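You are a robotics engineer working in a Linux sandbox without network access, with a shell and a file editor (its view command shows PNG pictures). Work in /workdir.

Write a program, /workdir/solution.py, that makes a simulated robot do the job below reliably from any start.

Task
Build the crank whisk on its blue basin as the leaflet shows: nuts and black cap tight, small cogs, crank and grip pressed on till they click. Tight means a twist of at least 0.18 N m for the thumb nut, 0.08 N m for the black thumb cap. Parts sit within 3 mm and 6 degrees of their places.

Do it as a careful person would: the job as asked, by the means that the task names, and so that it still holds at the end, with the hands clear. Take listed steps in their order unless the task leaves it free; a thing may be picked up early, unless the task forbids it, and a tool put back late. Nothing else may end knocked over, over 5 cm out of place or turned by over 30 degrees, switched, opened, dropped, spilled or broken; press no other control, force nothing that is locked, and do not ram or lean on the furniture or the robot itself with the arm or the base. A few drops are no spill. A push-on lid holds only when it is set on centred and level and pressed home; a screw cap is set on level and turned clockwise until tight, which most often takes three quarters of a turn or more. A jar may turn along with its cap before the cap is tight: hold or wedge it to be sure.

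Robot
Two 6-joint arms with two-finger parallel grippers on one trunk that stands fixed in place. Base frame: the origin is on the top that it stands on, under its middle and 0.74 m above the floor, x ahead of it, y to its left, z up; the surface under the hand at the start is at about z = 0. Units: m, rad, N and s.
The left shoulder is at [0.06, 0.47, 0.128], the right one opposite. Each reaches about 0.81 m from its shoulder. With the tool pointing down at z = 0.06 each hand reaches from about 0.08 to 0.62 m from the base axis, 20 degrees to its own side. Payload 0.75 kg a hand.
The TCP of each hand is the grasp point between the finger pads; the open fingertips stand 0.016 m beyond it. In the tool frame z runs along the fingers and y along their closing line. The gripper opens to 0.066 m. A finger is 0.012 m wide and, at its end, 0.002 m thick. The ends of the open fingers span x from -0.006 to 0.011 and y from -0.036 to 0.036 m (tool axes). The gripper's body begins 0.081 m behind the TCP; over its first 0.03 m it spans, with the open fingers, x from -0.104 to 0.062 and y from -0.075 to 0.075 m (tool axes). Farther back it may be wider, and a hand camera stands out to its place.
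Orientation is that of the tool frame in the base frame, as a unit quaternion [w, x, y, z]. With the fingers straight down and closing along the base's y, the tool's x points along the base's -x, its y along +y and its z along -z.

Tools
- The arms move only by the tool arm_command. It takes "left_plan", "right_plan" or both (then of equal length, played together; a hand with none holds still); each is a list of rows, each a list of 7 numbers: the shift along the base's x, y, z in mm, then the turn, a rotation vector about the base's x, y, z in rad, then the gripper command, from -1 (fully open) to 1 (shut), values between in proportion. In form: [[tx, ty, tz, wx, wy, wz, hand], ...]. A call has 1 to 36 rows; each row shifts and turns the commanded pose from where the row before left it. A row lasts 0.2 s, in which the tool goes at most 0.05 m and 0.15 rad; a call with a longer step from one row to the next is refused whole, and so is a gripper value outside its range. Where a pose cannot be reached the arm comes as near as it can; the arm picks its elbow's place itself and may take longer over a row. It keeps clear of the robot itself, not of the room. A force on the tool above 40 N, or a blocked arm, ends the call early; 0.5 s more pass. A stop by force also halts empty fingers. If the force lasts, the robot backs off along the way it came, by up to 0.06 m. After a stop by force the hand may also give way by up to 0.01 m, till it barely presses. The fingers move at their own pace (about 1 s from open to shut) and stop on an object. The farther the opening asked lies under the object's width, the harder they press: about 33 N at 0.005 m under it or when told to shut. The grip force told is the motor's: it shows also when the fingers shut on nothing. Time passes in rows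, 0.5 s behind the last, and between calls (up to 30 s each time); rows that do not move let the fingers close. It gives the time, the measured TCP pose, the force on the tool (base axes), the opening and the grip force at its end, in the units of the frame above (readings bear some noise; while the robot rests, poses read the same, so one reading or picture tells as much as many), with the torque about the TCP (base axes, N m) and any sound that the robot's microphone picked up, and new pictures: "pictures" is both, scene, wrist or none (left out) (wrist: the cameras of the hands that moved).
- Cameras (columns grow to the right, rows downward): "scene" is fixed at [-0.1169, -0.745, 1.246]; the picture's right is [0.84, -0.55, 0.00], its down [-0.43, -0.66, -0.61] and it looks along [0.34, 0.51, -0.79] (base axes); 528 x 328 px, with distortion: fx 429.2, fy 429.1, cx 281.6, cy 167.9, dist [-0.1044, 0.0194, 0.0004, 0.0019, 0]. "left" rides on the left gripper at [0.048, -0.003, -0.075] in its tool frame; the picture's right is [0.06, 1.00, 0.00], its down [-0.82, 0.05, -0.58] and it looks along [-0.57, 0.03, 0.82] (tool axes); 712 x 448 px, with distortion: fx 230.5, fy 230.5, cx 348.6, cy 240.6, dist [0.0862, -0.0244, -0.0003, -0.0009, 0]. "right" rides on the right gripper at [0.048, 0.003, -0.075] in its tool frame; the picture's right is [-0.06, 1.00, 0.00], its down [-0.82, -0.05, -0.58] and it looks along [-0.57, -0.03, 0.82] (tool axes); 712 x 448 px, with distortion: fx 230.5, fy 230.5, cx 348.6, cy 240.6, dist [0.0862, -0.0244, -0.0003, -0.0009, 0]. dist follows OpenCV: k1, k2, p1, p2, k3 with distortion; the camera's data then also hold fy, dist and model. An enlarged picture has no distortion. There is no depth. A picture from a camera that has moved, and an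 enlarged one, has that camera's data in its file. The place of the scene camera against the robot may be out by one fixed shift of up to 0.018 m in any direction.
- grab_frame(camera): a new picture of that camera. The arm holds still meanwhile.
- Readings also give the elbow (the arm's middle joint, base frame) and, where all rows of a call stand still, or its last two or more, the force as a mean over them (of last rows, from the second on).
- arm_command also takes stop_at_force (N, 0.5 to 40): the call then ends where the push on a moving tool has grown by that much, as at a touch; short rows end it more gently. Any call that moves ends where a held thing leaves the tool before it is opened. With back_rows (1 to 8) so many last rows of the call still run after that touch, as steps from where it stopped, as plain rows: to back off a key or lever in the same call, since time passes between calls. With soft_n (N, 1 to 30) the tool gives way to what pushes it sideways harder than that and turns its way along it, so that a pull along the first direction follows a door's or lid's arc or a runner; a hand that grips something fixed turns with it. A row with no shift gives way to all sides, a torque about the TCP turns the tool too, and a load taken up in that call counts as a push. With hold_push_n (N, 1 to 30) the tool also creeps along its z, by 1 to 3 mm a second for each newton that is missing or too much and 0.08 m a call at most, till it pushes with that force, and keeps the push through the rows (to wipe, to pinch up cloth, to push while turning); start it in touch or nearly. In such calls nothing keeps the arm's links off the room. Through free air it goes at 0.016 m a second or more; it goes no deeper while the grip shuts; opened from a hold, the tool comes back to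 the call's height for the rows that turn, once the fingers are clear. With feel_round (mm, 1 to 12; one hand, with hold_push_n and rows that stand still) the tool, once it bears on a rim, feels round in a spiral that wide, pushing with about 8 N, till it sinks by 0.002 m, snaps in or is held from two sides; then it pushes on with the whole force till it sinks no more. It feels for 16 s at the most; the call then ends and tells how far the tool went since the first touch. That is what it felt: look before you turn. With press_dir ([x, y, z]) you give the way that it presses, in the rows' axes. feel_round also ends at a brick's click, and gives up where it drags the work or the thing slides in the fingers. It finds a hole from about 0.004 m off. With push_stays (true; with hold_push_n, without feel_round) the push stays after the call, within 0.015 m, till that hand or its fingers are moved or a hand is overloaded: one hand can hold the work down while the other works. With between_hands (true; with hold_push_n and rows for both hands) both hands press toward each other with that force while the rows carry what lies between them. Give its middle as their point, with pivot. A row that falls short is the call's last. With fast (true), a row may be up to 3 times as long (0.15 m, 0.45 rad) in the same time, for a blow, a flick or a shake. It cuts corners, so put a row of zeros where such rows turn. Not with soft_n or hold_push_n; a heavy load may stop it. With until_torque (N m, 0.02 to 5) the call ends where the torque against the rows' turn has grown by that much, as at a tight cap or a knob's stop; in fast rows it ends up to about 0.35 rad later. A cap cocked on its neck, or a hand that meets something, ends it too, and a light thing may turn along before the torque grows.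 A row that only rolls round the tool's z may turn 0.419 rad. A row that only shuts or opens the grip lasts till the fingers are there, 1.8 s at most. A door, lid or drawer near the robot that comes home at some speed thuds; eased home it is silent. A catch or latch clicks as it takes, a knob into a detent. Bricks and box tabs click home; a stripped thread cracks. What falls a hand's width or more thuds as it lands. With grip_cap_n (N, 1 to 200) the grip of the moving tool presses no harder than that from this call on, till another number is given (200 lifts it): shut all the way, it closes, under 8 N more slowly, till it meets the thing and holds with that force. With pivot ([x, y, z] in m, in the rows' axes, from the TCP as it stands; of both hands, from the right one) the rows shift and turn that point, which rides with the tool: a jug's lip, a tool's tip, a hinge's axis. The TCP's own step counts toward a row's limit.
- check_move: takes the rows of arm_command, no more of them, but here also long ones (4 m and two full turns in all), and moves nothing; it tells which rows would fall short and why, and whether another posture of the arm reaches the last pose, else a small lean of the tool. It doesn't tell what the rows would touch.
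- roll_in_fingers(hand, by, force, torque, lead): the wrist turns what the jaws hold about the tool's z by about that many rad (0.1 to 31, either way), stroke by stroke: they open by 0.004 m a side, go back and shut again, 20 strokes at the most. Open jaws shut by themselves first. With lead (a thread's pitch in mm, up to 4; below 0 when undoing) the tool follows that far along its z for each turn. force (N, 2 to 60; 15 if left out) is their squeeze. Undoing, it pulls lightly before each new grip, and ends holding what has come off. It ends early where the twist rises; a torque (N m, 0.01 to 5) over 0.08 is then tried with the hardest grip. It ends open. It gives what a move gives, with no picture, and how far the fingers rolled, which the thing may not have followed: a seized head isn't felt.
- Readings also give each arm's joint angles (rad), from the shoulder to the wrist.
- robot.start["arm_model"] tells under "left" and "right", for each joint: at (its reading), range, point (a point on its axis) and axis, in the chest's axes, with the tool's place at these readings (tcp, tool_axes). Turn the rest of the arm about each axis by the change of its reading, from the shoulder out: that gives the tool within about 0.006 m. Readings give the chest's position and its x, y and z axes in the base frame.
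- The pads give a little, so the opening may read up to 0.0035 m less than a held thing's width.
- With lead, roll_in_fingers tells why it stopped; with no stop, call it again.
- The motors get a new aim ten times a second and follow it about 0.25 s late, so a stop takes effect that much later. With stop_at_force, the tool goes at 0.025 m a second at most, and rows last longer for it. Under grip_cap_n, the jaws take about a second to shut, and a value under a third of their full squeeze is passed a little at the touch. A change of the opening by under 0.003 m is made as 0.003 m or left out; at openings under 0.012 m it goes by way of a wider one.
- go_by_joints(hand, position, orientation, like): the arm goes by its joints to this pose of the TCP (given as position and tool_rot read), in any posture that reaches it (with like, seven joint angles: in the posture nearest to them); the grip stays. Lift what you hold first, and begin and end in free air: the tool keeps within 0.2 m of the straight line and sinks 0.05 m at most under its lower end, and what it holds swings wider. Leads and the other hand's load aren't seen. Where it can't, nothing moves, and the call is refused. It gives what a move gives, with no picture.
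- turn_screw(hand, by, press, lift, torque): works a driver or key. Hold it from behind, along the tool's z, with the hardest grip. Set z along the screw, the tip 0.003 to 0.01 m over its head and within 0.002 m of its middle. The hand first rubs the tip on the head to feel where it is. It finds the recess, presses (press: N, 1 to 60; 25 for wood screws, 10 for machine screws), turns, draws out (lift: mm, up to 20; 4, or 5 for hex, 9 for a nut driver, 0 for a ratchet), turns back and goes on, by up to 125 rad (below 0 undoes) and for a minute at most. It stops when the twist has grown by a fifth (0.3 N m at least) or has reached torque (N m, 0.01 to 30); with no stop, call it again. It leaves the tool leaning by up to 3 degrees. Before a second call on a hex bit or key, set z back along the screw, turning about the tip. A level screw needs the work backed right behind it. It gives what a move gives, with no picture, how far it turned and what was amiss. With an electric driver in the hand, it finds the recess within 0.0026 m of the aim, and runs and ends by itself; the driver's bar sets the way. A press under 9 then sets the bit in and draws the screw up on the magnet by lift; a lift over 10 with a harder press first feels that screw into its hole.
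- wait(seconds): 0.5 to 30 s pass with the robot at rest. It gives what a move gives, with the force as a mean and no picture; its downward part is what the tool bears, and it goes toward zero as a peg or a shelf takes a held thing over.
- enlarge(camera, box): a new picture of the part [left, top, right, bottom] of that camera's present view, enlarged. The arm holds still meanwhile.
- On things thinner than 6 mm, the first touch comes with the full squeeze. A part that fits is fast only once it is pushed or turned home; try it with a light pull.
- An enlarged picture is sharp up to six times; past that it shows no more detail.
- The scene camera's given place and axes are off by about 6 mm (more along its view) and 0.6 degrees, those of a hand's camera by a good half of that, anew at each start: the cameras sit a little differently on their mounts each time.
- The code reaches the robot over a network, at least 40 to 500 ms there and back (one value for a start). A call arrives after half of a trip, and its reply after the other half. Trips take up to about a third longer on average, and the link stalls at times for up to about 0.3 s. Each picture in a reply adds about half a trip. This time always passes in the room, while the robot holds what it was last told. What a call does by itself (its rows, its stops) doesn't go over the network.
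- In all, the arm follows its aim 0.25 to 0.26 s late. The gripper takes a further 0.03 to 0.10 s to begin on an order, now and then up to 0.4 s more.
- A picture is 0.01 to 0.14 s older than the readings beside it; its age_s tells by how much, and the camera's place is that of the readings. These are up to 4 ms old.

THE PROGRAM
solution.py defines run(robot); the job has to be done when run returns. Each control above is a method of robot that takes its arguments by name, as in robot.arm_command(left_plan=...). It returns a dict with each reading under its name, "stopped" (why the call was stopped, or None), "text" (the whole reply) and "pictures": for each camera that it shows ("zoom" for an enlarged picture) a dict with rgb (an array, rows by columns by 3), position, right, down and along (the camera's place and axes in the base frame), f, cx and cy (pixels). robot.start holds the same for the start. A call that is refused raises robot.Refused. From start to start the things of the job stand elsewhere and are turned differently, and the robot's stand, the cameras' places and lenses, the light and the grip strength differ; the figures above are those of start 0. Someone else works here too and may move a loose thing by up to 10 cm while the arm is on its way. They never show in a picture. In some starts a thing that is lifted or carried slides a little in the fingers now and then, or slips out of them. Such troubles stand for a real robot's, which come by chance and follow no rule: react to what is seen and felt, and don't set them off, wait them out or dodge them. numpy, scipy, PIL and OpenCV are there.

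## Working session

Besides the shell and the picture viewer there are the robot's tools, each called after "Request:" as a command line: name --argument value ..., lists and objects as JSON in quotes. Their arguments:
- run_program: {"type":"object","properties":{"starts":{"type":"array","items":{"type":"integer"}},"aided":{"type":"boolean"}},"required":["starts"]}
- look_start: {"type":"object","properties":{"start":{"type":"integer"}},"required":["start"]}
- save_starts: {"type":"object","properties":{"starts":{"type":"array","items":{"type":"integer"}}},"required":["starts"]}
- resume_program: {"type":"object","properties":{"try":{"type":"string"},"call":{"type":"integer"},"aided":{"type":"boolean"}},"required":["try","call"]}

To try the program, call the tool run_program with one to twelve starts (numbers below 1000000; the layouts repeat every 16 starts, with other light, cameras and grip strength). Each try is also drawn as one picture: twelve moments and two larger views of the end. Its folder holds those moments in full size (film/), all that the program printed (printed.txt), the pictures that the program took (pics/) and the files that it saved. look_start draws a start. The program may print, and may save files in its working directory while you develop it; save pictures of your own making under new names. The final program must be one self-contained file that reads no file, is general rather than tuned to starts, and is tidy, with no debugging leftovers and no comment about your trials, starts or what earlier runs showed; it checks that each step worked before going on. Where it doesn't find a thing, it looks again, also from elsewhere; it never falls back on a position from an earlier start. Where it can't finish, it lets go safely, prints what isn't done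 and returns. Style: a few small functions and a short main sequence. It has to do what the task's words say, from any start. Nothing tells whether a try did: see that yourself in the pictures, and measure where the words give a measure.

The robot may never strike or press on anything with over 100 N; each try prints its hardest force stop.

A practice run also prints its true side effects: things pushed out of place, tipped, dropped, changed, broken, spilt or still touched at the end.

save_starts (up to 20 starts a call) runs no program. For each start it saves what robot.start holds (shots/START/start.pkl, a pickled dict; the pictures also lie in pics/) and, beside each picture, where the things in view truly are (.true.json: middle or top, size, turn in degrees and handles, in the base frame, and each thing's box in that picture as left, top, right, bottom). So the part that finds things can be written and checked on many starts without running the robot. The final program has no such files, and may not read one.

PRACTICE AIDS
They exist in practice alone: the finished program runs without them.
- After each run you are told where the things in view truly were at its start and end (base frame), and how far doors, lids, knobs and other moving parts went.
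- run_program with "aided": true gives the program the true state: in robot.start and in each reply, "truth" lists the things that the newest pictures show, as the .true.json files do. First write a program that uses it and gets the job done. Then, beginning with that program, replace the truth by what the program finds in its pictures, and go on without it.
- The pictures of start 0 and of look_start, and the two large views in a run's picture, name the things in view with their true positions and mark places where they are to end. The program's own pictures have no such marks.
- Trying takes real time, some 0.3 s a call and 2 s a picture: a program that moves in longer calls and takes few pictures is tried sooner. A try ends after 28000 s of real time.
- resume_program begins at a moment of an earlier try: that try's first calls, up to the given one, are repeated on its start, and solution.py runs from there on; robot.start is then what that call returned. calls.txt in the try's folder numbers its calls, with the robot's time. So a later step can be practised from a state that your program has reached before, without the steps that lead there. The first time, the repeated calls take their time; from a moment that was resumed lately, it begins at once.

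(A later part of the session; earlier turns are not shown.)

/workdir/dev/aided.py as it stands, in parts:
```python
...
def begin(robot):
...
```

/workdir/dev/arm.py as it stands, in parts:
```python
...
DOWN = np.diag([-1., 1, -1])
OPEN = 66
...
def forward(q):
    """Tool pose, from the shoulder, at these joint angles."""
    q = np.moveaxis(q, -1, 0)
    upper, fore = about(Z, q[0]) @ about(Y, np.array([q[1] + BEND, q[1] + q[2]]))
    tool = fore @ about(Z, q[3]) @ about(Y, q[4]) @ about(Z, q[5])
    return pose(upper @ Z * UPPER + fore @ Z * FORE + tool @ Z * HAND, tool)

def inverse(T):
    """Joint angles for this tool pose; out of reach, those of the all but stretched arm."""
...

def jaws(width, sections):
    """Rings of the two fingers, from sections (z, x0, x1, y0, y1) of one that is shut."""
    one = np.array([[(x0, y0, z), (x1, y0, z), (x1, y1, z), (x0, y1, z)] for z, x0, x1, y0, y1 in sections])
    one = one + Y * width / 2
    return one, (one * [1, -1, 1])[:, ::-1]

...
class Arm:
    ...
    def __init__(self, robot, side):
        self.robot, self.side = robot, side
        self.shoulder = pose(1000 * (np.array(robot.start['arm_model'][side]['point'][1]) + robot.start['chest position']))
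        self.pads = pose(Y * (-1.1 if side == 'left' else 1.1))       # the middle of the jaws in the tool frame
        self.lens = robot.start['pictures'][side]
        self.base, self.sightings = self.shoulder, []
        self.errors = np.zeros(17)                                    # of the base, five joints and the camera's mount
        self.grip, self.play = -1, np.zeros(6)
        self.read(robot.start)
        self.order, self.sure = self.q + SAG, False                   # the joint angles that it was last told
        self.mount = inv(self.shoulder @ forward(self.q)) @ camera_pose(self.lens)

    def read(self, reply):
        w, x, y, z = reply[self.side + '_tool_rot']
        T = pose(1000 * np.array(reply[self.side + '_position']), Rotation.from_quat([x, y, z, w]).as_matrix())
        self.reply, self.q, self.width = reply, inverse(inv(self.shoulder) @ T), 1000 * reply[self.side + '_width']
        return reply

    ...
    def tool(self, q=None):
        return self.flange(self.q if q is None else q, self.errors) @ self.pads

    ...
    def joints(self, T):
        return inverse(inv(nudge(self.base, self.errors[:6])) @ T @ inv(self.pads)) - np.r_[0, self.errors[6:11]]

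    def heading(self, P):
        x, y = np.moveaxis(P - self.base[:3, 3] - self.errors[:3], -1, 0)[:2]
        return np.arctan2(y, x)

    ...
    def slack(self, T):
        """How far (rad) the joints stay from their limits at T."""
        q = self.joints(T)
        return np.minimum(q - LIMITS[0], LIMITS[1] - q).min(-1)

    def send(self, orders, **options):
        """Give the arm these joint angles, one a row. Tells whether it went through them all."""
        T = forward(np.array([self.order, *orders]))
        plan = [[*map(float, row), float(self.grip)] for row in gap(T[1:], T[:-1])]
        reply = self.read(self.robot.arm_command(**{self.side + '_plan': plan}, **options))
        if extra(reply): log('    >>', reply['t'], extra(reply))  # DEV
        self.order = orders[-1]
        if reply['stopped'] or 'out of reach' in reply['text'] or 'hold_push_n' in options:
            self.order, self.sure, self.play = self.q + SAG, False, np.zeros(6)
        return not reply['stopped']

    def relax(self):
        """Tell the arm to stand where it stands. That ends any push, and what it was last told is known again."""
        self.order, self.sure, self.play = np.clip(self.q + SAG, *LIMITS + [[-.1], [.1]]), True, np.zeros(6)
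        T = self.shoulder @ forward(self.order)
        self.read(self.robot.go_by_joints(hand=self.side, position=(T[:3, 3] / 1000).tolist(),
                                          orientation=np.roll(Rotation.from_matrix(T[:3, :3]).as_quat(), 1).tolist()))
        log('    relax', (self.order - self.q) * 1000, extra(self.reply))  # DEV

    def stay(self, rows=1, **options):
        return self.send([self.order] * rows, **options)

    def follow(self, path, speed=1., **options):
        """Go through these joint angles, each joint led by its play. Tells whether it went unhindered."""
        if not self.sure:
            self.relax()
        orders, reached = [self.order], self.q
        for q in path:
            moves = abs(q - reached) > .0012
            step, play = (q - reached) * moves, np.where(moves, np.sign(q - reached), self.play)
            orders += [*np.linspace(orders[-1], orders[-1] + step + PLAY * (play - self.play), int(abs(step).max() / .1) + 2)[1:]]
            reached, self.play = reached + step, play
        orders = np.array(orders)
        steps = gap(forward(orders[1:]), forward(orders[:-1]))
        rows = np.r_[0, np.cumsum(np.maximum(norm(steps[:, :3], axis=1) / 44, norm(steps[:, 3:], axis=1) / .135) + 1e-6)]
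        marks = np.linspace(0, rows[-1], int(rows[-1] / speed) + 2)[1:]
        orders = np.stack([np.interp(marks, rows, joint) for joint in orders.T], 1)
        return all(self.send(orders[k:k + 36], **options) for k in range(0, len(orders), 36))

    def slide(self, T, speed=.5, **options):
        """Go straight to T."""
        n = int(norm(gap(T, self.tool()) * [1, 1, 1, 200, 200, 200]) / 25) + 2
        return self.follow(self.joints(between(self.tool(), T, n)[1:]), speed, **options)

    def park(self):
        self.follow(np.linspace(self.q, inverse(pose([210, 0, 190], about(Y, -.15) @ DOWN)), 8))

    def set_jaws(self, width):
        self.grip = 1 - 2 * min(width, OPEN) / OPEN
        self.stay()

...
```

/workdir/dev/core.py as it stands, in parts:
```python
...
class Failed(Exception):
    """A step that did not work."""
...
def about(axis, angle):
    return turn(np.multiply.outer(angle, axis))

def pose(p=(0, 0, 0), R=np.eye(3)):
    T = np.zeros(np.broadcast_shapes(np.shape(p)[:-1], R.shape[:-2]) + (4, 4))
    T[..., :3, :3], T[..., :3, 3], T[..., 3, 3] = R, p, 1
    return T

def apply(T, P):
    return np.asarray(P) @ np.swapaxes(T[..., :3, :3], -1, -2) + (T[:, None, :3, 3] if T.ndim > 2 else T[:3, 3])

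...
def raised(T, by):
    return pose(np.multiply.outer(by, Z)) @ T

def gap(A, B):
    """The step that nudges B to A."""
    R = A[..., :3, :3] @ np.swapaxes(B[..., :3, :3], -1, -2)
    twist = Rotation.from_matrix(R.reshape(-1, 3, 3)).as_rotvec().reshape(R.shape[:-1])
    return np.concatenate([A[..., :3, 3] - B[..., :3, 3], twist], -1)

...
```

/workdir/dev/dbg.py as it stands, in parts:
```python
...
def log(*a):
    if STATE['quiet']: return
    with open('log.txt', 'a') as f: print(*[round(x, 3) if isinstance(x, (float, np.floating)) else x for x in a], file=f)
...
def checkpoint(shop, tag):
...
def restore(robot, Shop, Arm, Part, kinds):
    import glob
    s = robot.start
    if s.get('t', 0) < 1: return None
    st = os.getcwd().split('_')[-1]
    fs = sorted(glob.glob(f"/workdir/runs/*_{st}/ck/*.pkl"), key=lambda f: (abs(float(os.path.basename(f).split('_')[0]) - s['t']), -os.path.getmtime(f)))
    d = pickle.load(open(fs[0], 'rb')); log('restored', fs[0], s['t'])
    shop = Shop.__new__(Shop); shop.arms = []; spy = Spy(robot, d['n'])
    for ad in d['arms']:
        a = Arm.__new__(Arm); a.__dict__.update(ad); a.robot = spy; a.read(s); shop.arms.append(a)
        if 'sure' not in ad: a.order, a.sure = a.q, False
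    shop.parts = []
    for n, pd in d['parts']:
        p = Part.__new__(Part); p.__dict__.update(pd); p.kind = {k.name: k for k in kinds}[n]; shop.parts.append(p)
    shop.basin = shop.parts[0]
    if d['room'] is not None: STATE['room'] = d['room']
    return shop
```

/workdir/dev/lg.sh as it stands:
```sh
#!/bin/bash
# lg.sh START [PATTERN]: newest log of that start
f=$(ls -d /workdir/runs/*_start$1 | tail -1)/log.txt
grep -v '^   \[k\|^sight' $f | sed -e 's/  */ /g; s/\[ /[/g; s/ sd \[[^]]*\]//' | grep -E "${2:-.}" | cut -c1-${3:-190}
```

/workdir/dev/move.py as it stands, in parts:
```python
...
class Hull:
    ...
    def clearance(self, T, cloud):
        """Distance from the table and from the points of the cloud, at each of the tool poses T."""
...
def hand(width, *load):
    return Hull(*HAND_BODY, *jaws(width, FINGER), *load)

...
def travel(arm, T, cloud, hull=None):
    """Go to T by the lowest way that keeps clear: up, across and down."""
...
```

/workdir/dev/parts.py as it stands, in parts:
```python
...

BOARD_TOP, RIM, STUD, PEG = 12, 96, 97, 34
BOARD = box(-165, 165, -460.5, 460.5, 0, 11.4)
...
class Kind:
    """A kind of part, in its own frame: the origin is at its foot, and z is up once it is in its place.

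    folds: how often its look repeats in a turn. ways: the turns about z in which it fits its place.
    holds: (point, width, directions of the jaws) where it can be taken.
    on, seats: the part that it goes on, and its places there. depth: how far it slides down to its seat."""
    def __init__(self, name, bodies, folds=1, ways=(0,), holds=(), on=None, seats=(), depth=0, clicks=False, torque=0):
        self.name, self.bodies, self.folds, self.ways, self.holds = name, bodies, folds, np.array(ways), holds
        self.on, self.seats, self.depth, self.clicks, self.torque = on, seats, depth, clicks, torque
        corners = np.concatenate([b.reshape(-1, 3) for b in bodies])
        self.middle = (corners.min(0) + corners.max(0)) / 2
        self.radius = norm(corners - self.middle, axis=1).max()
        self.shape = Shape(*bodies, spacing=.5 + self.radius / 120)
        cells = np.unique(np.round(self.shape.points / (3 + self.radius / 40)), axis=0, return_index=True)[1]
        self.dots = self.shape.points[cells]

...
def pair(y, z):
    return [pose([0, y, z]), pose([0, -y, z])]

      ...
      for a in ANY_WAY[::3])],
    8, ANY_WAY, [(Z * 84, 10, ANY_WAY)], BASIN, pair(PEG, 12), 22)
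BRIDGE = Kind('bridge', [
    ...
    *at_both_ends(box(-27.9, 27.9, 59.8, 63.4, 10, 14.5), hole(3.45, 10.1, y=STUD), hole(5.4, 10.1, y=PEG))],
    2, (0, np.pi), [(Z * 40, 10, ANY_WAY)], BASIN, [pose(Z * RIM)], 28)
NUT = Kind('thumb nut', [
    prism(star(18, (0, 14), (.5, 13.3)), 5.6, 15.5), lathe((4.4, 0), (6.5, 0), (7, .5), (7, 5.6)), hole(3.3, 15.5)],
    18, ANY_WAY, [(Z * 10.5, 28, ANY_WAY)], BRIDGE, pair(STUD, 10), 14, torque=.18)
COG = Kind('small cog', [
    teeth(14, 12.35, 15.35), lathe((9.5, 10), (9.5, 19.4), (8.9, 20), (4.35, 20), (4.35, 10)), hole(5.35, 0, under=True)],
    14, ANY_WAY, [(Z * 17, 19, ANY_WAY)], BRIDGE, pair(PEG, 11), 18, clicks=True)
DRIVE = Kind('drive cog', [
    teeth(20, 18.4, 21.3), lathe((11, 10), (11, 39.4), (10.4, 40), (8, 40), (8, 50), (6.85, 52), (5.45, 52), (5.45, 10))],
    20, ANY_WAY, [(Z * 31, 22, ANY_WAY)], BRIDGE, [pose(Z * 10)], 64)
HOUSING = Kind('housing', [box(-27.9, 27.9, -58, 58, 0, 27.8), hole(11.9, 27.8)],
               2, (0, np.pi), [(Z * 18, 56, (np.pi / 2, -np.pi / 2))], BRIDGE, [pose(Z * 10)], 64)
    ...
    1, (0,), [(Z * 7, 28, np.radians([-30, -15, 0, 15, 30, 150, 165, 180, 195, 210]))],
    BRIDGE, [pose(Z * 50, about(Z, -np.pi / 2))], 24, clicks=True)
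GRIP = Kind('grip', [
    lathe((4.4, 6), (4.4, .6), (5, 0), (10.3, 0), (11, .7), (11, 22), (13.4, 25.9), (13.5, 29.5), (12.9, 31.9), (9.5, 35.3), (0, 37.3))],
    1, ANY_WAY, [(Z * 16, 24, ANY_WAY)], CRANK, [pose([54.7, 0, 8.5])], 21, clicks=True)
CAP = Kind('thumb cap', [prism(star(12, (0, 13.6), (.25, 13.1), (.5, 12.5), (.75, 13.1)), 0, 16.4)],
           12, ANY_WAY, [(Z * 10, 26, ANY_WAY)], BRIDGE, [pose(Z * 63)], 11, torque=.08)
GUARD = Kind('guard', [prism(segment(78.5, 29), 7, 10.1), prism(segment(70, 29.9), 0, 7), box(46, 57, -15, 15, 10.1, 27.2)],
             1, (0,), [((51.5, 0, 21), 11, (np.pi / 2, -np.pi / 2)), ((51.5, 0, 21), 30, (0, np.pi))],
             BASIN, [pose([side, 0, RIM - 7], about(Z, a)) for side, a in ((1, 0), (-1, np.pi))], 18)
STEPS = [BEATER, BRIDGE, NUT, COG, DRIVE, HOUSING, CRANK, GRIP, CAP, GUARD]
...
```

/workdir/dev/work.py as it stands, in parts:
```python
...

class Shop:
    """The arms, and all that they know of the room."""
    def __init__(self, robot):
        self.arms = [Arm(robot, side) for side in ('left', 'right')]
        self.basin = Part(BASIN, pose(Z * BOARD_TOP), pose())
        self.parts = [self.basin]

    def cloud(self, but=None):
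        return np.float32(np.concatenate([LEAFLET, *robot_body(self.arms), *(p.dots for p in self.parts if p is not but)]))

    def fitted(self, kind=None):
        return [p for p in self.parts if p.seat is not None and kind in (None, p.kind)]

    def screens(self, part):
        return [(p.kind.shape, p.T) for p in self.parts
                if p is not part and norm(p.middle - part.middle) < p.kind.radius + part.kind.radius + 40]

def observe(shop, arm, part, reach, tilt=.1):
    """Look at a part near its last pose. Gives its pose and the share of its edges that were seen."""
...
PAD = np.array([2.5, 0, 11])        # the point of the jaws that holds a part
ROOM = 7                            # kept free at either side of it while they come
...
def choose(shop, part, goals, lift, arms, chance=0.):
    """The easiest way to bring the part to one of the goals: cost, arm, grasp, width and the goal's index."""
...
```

```bash
cd /workdir/dev; python - <<'EOF'
s=open('parts.py').read()
s=s.replace("""on, seats: the part that it goes on, and its places there. depth: how far it slides down to its seat.\"\"\"
    def __init__(self, name, bodies, folds=1, ways=(0,), holds=(), on=None, seats=(), depth=0, clicks=False, torque=0):""",
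"""on, seats: the part that it goes on, and its places there.
    heights: over its seat, where it is clear of all, where its fit gets narrow, and where it comes to rest by itself.\"\"\"
    def __init__(self, name, bodies, folds=1, ways=(0,), holds=(), on=None, seats=(), heights=(0, 0, 0), clicks=False, torque=0):""")
s=s.replace("self.on, self.seats, self.depth, self.clicks, self.torque = on, seats, depth, clicks, torque",
"self.on, self.seats, self.clicks, self.torque = on, seats, clicks, torque\n        self.clear, self.narrow, self.rest = heights")
s=s.replace("pair(PEG, 12), 22)","pair(PEG, 12), (100, 22, 0))").replace("[pose(Z * RIM)], 28)","[pose(Z * RIM)], (45, 26, 0))")
s=s.replace("pair(STUD, 10), 14,","pair(STUD, 10), (28, 14.5, 6),").replace("pair(PEG, 11), 18,","pair(PEG, 10.5), (32, 17, 5),")
s=s.replace("""BRIDGE, [pose(Z * 10)], 64)
HOUSING""","""BRIDGE, [pose(Z * 10)], (78, 53, 0))
HOUSING""").replace("[pose(Z * 10)], 64)","[pose(Z * 10)], (78, 15, 0))").replace("-np.pi / 2))], 24,","-np.pi / 2))], (38, 12, 5),")
s=s.replace("8.5])], 21,","8.5])], (35, 21, 5),").replace("[pose(Z * 63)], 11,","[pose(Z * 63)], (25, 11, 5),").replace("np.pi))], 18)","np.pi))], (32, 7, 0))")
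s=s.replace("12, 96, 97, 34","12, 95.5, 97, 34")
open('parts.py','w').write(s)
s=open('arm.py').read()
s=s.replace("""        steps = gap(forward(orders[1:]), forward(orders[:-1]))
        rows = np.r_[0, np.cumsum(np.maximum(norm(steps[:, :3], axis=1) / 44, norm(steps[:, 3:], axis=1) / .135) + 1e-6)]""",
"""        steps = gap(forward(orders[1:]), forward(orders[:-1]))
        most = .135 if np.ptp(orders[:, :5], axis=0).any() else .4
        rows = np.r_[0, np.cumsum(np.maximum(norm(steps[:, :3], axis=1) / 44, norm(steps[:, 3:], axis=1) / most) + 1e-6)]""")
s=s.replace("""        self.order = orders[-1]
""","""        self.order = orders[-1]
        self.clicked |= 'click' in reply['text']
""").replace("self.grip, self.play = -1, np.zeros(6)","self.grip, self.play, self.clicked = -1, np.zeros(6), False")
open('arm.py','w').write(s)
s=open('dbg.py').read().replace("        if 'sure' not in ad","        a.clicked = False\n        if 'sure' not in ad"); open('dbg.py','w').write(s)
EOF
cat > act.py <<'EOF'
from work import *  # DEV

# ---------------------------------------------------------------- fine moves

SHOULDER, WRIST, ROLL = np.eye(6)[1], np.eye(6)[3:], np.eye(6)[5]

def lever(arm):
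    return norm((arm.tool()[:3, 3] - arm.base[:3, 3])[:2])

def aim(arm, held, goal, above, tolerance, span=10):
    """Stand so that a dip of the shoulder brings the pose `held`, which rides with the tool, down to the goal.

    The big joints stick and jump by millimetres, so the wrist makes up for what they leave."""
    def miss(q):
        return gap(arm.tool(q) @ held, goal)[..., [0, 1, 2, 5]] * [1, 1, 1, span]

    ideal, free = arm.joints(goal @ inv(held)) - SHOULDER * above / lever(arm), np.r_[[SHOULDER], WRIST]
    for k in range(8):
        rough = abs(ideal - arm.q) > [2.5 / lever(arm), (1.8 + above / 8) / lever(arm), .01, 9, 9, 9]
        q = np.where(rough, ideal, arm.q)
        dipped = q.copy()
        for _ in range(3):
            J = (miss(dipped + 1e-4 * free) - miss(dipped)).T * 1e4
            dipped -= np.linalg.solve(J.T @ J + 25 * np.eye(4), J.T @ miss(dipped)) @ free
        left = norm(miss(np.r_[q[0], dipped[1], arm.q[2:]])[[0, 1, 3]])
        if not rough.any() and left < tolerance * (1 + k / 8):
            break
        arm.follow([np.r_[q[:3], dipped[3:]]], .3)
    log('    aim', k, rough[:3] * 1, left, 'above', miss(arm.q)[2])  # DEV

def dip(arm, by):
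    """Lower the tool by the shoulder alone."""
    arm.follow([arm.q + SHOULDER * by / lever(arm)], .1)

def wiggle(arm, held, goal, radius, span):
    """Circle the held part about the goal's axis by the wrist alone, so that the arm keeps bearing down."""
    def miss(q):
        return gap(arm.tool(q) @ held, goal)[..., [0, 1, 5]] * [1, 1, span]

    J = (miss(arm.q + 1e-4 * WRIST) - miss(arm.q)).T * 1e4
    t = np.linspace(0, 4 * np.pi, 17)
    circle = radius * np.c_[np.cos(t), np.sin(t), np.sin(1.5 * t) * .7] * (t < t[-1])[:, None]
    path = arm.q + np.linalg.solve(J.T @ J + 25 * np.eye(3), J.T @ (circle - np.clip(miss(arm.q), -2, 2)).T).T @ WRIST
    arm.follow(path, .12)

# ---------------------------------------------------------------- taking and setting on

def take(shop, arm, part, G, width):
    """Grasp the part and lift it. Gives its pose in the hand."""
    come_to(shop, arm, part, G, width)
    held = inv(arm.tool()) @ part.T
    arm.set_jaws(0)
    log('  width', arm.width, arm.reply[arm.side + '_grasp_force'], 'held0', held[:3, 3])  # DEV
    arm.slide(raised(arm.tool(), 30), .4)
    if abs(arm.width - width + 2) > 5:
        raise Failed(f'the {part.kind.name} is not in the hand')
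    return in_hand(shop, arm, part, held, 4)

def come_to(shop, arm, part, G, width):
    """Bring the open jaws round the part."""
    for other in shop.arms:
        if other is not arm:
            rest(shop, other)
    opening = min(width + 2 * ROOM, OPEN)
    arm.grip = 1 - 2 * opening / OPEN
    travel(arm, part.T @ G @ pose(Z * -40), shop.cloud(), hand(opening))
    part.T, score = observe(shop, arm, part, 6)
    if score < SEEN:
        raise Failed(f'the {part.kind.name} is not where it was')
    arm.slide(part.T @ G @ pose(Z * -22))
    part.T, score = observe(shop, arm, part, 2)
    arm.slide(raised(part.T @ G, 2), .3)
    aim(arm, pose(PAD), part.T @ G @ pose(PAD), 0, 1.3, part.kind.radius / 2)

def in_hand(shop, arm, part, held, reach):
    part.T = arm.tool() @ held
    part.T, score = observe(shop, arm, part, reach)
    held = inv(arm.tool()) @ part.T
    log('  held', held[:3, 3], held[:3, 2], 'width', arm.width)  # DEV
    if score < SEEN or arm.width < 3:
        raise Failed(f'the {part.kind.name} has slipped')
    return held

def find_base(shop, arm, base, reach):
    """Look at the part that the next one goes on; the whole whisk has moved as that one has."""
    T, score = observe(shop, arm, base, reach, .006)
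    if score > SEEN:
        shift = pose(T[:3, 3], about(Z, gap(T, base.T)[5]) @ base.T[:3, :3]) @ inv(base.T)
        for part in shop.fitted():
            part.T = shift @ part.T

def let_go(arm, width):
    arm.set_jaws(max(width + 8, 15))
    arm.relax()
    arm.slide(arm.tool() @ pose(Z * -35), .4)

def rest(shop, arm):
    if norm(arm.q - PARKED) > .2:
        travel(arm, arm.tool(PARKED), shop.cloud())

def lower(arm, held, goal, kind, span):
    """Let the part down over its pin, with a wiggle wherever it catches. Tells whether it came to rest in its place."""
    def height():
        return (arm.tool() @ held)[2, 3] - goal[2, 3]

    caught = 0
    dip(arm, height() - kind.narrow + 3)
    while caught < 4 and height() > kind.rest + 1.5:
        before, step = height(), np.clip(height() - kind.rest + 1, 4, 4 if height() > kind.narrow - 3 or caught else 12)
        if height() > kind.narrow - 3 or caught:
            dip(arm, step)
        else:
            arm.slide(raised(arm.tool(), -step), .2)
        if height() > max(before - step / 3, kind.rest + 1.5):
            caught += 1
            wiggle(arm, held, goal, .6 + .5 * caught, span)
        if height() < before - 3:
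            caught = 0
        log('  lower', caught, gap(arm.tool() @ held, goal) * [1, 1, 1, 57, 57, 57], 'lead', ((arm.order - arm.q) * 1000).round())  # DEV
    return height() < kind.rest + 2.5

def set_on(shop, arm, part, held, base, seat):
    """Bring the held part over its seat on the base and let it down there."""
    kind, span = part.kind, part.kind.radius * (len(part.kind.ways) <= 2) + 10
    travel(arm, raised(base.T @ seat, kind.clear) @ inv(held), shop.cloud(part), hand(arm.width, apply(held, kind.dots)))
    for attempt in range(4):
        held = in_hand(shop, arm, part, held, 3)
        find_base(shop, arm, base, 6)
        arm.slide(raised(base.T @ seat, kind.narrow + 8) @ inv(held), .3)
        held = in_hand(shop, arm, part, held, 1.5)
        find_base(shop, arm, base, 2)
        aim(arm, held, raised(base.T @ seat, kind.narrow), 5, .7, span)
        if lower(arm, held, base.T @ seat, kind, span):
            return in_hand(shop, arm, part, held, 3)
        arm.relax()
        arm.slide(raised(arm.tool(), kind.narrow + 10 - (arm.tool() @ held - base.T @ seat)[2, 3]), .3)
    raise Failed(f'the {kind.name} does not go on')

def press(arm):
    arm.stay(10, hold_push_n=28, press_dir=[0, 0, -1])

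# ---------------------------------------------------------------- screwing

def strokes(shop, part):
    """The arm that can turn the part best, and the tool's poses over one stroke, in a frame at the part's foot."""
    (point, width, _), options = part.kind.holds[0], []
    for arm in shop.arms:
        for lean in np.radians([0, 6, 9, 12, 15, 18, 22]):
            swings = np.linspace(2.5, -2.5, 41)
            G = pose(point, about(Z, arm.heading(part.middle) + swings) @ about(Y, -lean) @ DOWN) @ pose(Z * -PAD[2])
            T = pose(part.T[:3, 3]) @ G
            good = (arm.slack(T) > .2) & (hand(width + 8).clearance(T, shop.cloud(part)) > 1)
            reach = int(np.cumprod(good[20:] & good[20::-1]).sum())
            options.append((reach - 12 * lean, arm, G[21 - reach:20 + reach]))
    return max(options, key=lambda option: option[0])[1:]

def tighten(shop, part):
    """Turn the part clockwise, stroke by stroke, till it holds well over its torque."""
    arm, G = strokes(shop, part)
    kind, width, base = part.kind, part.kind.holds[0][1], shop.fitted(part.kind.on)[0]
    log('TIGHTEN', arm.side, len(G), G[0, :3, 2])  # DEV
    come_to(shop, arm, part, inv(part.T) @ pose(part.T[:3, 3]) @ G[0], width)
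    for stroke in range(40):
        aim(arm, pose(Z * PAD[2]), pose(part.T[:3, 3]) @ G[0] @ pose(Z * PAD[2]), 0, .8, 1)
        arm.relax()
        arm.set_jaws(0)
        path = arm.joints(pose(part.T[:3, 3]) @ G)
        path = arm.q + (path - path[0]) * (ROLL if G[0, 2, 2] < -.9999 else 1)
        stopped = not arm.follow(path, .35 if G[0, 2, 2] < -.9999 else .8, until_torque=kind.torque + .03)
        log('  stroke', stroke, arm.q[5], arm.width, (arm.q - path[-1]) * 1000, arm.reply[arm.side + '_wrist_torque'])  # DEV
        if stopped:
            arm.relax()
            for _ in range(12):
                axis = pose(part.T[:3, 3], about(Z, -.025)) @ pose(-part.T[:3, 3])
                arm.follow([arm.q + ROLL * .025], .2)
                log('    twist', arm.q[5], (arm.order - arm.q)[5], arm.reply[arm.side + '_wrist_torque'])  # DEV
                if arm.reply[arm.side + '_wrist_torque'][2] > kind.torque + .25:
                    break
        arm.set_jaws(width + 10)
        arm.relax()
        arm.follow(path[:np.argmin(norm(path - arm.q, axis=1)) + 1][::-1])
        part.T, score = observe(shop, arm, part, 4)
        find_base(shop, arm, base, 4)
        log('  NUT', gap(part.T, base.T @ part.seat)[:5] * [1, 1, 1, 57, 57], 'basin', gap(shop.basin.T, pose(Z * 12))[[0, 1, 5]] * [1, 1, 57])  # DEV
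        if stopped:
            break
    let_go(arm, width)

def mount(shop, part, seat):
    kind = part.kind
    base = shop.fitted(kind.on)[0]
    seats = seat @ pose(R=about(Z, kind.ways))
    cost, arm, G, width, k = choose(shop, part, base.T @ seats, kind.clear, shop.arms)
    log('MOUNT', kind.name, cost, arm and arm.side, G[:3, 2], arm.joints(base.T @ seats[k] @ G))  # DEV
    held = take(shop, arm, part, G, width)
    turned = seats[k] @ pose(R=about(Z, gap(G @ held, pose())[5] * (len(kind.ways) > 2)))
    held = set_on(shop, arm, part, held, base, turned)
    log('  on', gap(part.T, base.T @ turned) * [1, 1, 1, 57, 57, 57])  # DEV
    if kind.clicks:
        press(arm)
        held = in_hand(shop, arm, part, held, 3)  # DEV
        log('  pressed', gap(part.T, base.T @ turned) * [1, 1, 1, 57, 57, 57], arm.reply[arm.side + '_force'])  # DEV
    let_go(arm, width)
    part.T, score = observe(shop, arm, part, 4)
    find_base(shop, arm, base, 4)
    part.seat = seat
    log('  seated', gap(part.T, base.T @ turned) * [1, 1, 1, 57, 57, 57])  # DEV
EOF
python - <<'EOF'
s=open('arm.py').read()
s=s.replace("""        self.follow(np.linspace(self.q, inverse(pose([210, 0, 190], about(Y, -.15) @ DOWN)), 8))""","""        self.follow(np.linspace(self.q, PARKED, 8))""")
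s=s.replace("def jaws(","PARKED = inverse(pose([210, 0, 190], about(Y, -.15) @ DOWN))\n\ndef jaws(")
open('arm.py','w').write(s)
s=open('work.py').read().replace("class Shop:","SEEN = .42      # the share of a part's edges that has to show where it is taken to be\n\nclass Shop:")
open('work.py','w').write(s)
EOF
cat > sol_aided.py <<'EOF'
import sys; sys.path.insert(0,'/workdir/dev')
from aided import *
def run(robot):
    shop = begin(robot)
    for kind in STEPS:
        for seat in kind.seats:
            if not any(np.allclose(p.seat, seat) for p in shop.fitted(kind)):
                part = min((p for p in shop.parts if p.kind is kind and p.seat is None), key=lambda p: norm(p.middle - seat[:3, 3]))
                mount(shop, part, seat)
                checkpoint(shop, 'done ' + kind.name)
        for part in shop.fitted(kind):
            if kind.torque and not hasattr(part, 'tight'):
                tighten(shop, part); part.tight = True
                checkpoint(shop, 'tight ' + kind.name)
    for a in shop.arms: rest(shop, a)
EOF
cp sol_aided.py ../solution.py; cd ..; python -c "import solution"
```

```text
(no output)
```

Request:
run_program --starts '[0,27]' --aided true

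```text
start 0: the program crashed; ended at 348 s after 273 calls; force stops 0; side effects: none; picture: runs/021_start0/film.png
truly, at the start (base frame, m): eared whisking basin middle [0.345, 0.0, 0.072], turned -90.0 degrees; whisk bridge middle [0.335, 0.3, 0.061], turned -90.0 degrees; wire beater middle [0.504, 0.146, 0.068], turned 80.0 degrees; wire beater middle [0.473, 0.341, 0.068], turned 51.0 degrees; splash guard middle [0.457, -0.225, 0.027], turned -90.0 degrees; splash guard middle [0.198, -0.125, 0.027], turned -83.0 degrees; drive cog middle [0.384, -0.298, 0.038], turned -108.0 degrees; cog housing middle [0.459, -0.434, 0.026], turned 110.0 degrees; small cog middle [0.204, -0.021, 0.022], turned -89.0 degrees; thumb nut middle [0.267, 0.169, 0.02], turned -70.0 degrees; small cog middle [0.47, -0.334, 0.022], turned 143.0 degrees; thumb nut middle [0.215, 0.165, 0.02], turned -175.0 degrees; crank arm middle [0.223, -0.302, 0.027], turned 152.0 degrees; black thumb cap middle [0.236, 0.236, 0.021], turned -98.0 degrees; crank grip middle [0.309, -0.412, 0.025], turned 77.0 degrees; whisk board middle [0.345, 0.0, 0.016], turned -90.0 degrees
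truly, at the end (base frame, m): eared whisking basin middle [0.371, 0.004, 0.072], turned -98.0 degrees; whisk bridge middle [0.37, 0.005, 0.144], turned -99.0 degrees; wire beater middle [0.375, 0.038, 0.08], turned 7.0 degrees; wire beater middle [0.366, -0.03, 0.08], turned -56.0 degrees; splash guard middle [0.457, -0.225, 0.027], turned -90.0 degrees; splash guard middle [0.198, -0.125, 0.027], turned -83.0 degrees; drive cog middle [0.384, -0.298, 0.038], turned -108.0 degrees; cog housing middle [0.459, -0.434, 0.026], turned 110.0 degrees; small cog middle [0.204, -0.021, 0.022], turned -89.0 degrees; thumb nut middle [0.384, 0.1, 0.131], turned -105.0 degrees; small cog middle [0.47, -0.334, 0.022], turned 143.0 degrees; thumb nut middle [0.342, -0.099, 0.125], turned -42.0 degrees; crank arm middle [0.223, -0.303, 0.027], turned 152.0 degrees; black thumb cap middle [0.236, 0.236, 0.021], turned -98.0 degrees; crank grip middle [0.302, -0.41, 0.024], turned 155.0 degrees; whisk board middle [0.345, 0.0, 0.016], turned -90.0 degrees
Traceback (most recent call last):
  File "solution.py", line 13, in run
    tighten(shop, part); part.tight = True
    ~~~~~~~^^^^^^^^^^^^
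  File "/workdir/dev/act.py", line 162, in tighten
    come_to(shop, arm, part, inv(part.T) @ pose(part.T[:3, 3]) @ G[0], width)
    ~~~~~~~^^^^^^^^^^^^^^^^^^^^^^^^^^^^^^^^^^^^^^^^^^^^^^^^^^^^^^^^^^^^^^^^^^
  File "/workdir/dev/act.py", line 69, in come_to
    raise Failed(f'the {part.kind.name} is not where it was')
core.Failed: the thumb nut is not where it was

start 27: the program crashed; ended at 293 s after 233 calls; force stops 0; side effects: cw bridge is still touched; picture: runs/021_start27/film.png
truly, at the start (base frame, m): eared whisking basin middle [0.345, 0.0, 0.072], turned -90.0 degrees; whisk bridge middle [0.335, 0.3, 0.061], turned -90.0 degrees; wire beater middle [0.508, 0.133, 0.068], turned 120.0 degrees; wire beater middle [0.419, 0.278, 0.068], turned -122.0 degrees; splash guard middle [0.457, -0.225, 0.027], turned -90.0 degrees; splash guard middle [0.367, -0.225, 0.027], turned -90.0 degrees; drive cog middle [0.239, -0.16, 0.038], turned 132.0 degrees; cog housing middle [0.303, -0.39, 0.026], turned 68.0 degrees; small cog middle [0.239, -0.015, 0.022], turned -180.0 degrees; thumb nut middle [0.223, 0.077, 0.02], turned 79.0 degrees; small cog middle [0.191, -0.024, 0.022], turned 15.0 degrees; thumb nut middle [0.193, 0.188, 0.02], turned 57.0 degrees; crank arm middle [0.183, -0.24, 0.027], turned -97.0 degrees; black thumb cap middle [0.314, 0.158, 0.021], turned -67.0 degrees; crank grip middle [0.397, -0.415, 0.025], turned 21.0 degrees; whisk board middle [0.345, 0.0, 0.016], turned -90.0 degrees
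truly, at the end (base frame, m): eared whisking basin middle [0.345, 0.0, 0.072], turned -90.0 degrees; whisk bridge middle [0.348, -0.006, 0.173], turned -91.0 degrees; wire beater middle [0.345, 0.034, 0.08], turned 45.0 degrees; wire beater middle [0.345, -0.034, 0.08], turned -165.0 degrees; splash guard middle [0.457, -0.225, 0.027], turned -90.0 degrees; splash guard middle [0.367, -0.225, 0.027], turned -90.0 degrees; drive cog middle [0.239, -0.16, 0.038], turned 132.0 degrees; cog housing middle [0.303, -0.39, 0.026], turned 68.0 degrees; small cog middle [0.239, -0.015, 0.022], turned -180.0 degrees; thumb nut middle [0.223, 0.077, 0.02], turned 79.0 degrees; small cog middle [0.191, -0.024, 0.022], turned 15.0 degrees; thumb nut middle [0.193, 0.188, 0.02], turned 57.0 degrees; crank arm middle [0.183, -0.24, 0.027], turned -97.0 degrees; black thumb cap middle [0.314, 0.158, 0.021], turned -67.0 degrees; crank grip middle [0.394, -0.408, 0.024], turned 99.0 degrees; whisk board middle [0.345, 0.0, 0.016], turned -90.0 degrees
Traceback (most recent call last):
  File "solution.py", line 9, in run
    mount(shop, part, seat)
    ~~~~~^^^^^^^^^^^^^^^^^^
  File "/workdir/dev/act.py", line 197, in mount
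    held = set_on(shop, arm, part, held, base, turned)
  File "/workdir/dev/act.py", line 137, in set_on
    raise Failed(f'the {kind.name} does not go on')
core.Failed: the bridge does not go on
```

```bash
cd /workdir && wc -l dev/*.py && cat dev/lg.sh
```

```text
  207 dev/act.py
   41 dev/aided.py
  179 dev/arm.py
   19 dev/armfit.py
   48 dev/bundle.py
  226 dev/core.py
   85 dev/dbg.py
   30 dev/geo.py
   18 dev/kin.py
   50 dev/lib.py
   14 dev/mont.py
   56 dev/move.py
   93 dev/parts.py
   83 dev/see.py
   56 dev/shapes.py
   15 dev/sol_aided.py
   39 dev/vis.py
   78 dev/work.py
 1337 total
#!/bin/bash
# lg.sh START [PATTERN]: newest log of that start
f=$(ls -d /workdir/runs/*_start$1 | tail -1)/log.txt
grep -v '^   \[k\|^sight' $f | sed -e 's/  */ /g; s/\[ /[/g; s/ sd \[[^]]*\]//' | grep -E "${2:-.}" | cut -c1-${3:-190}
```

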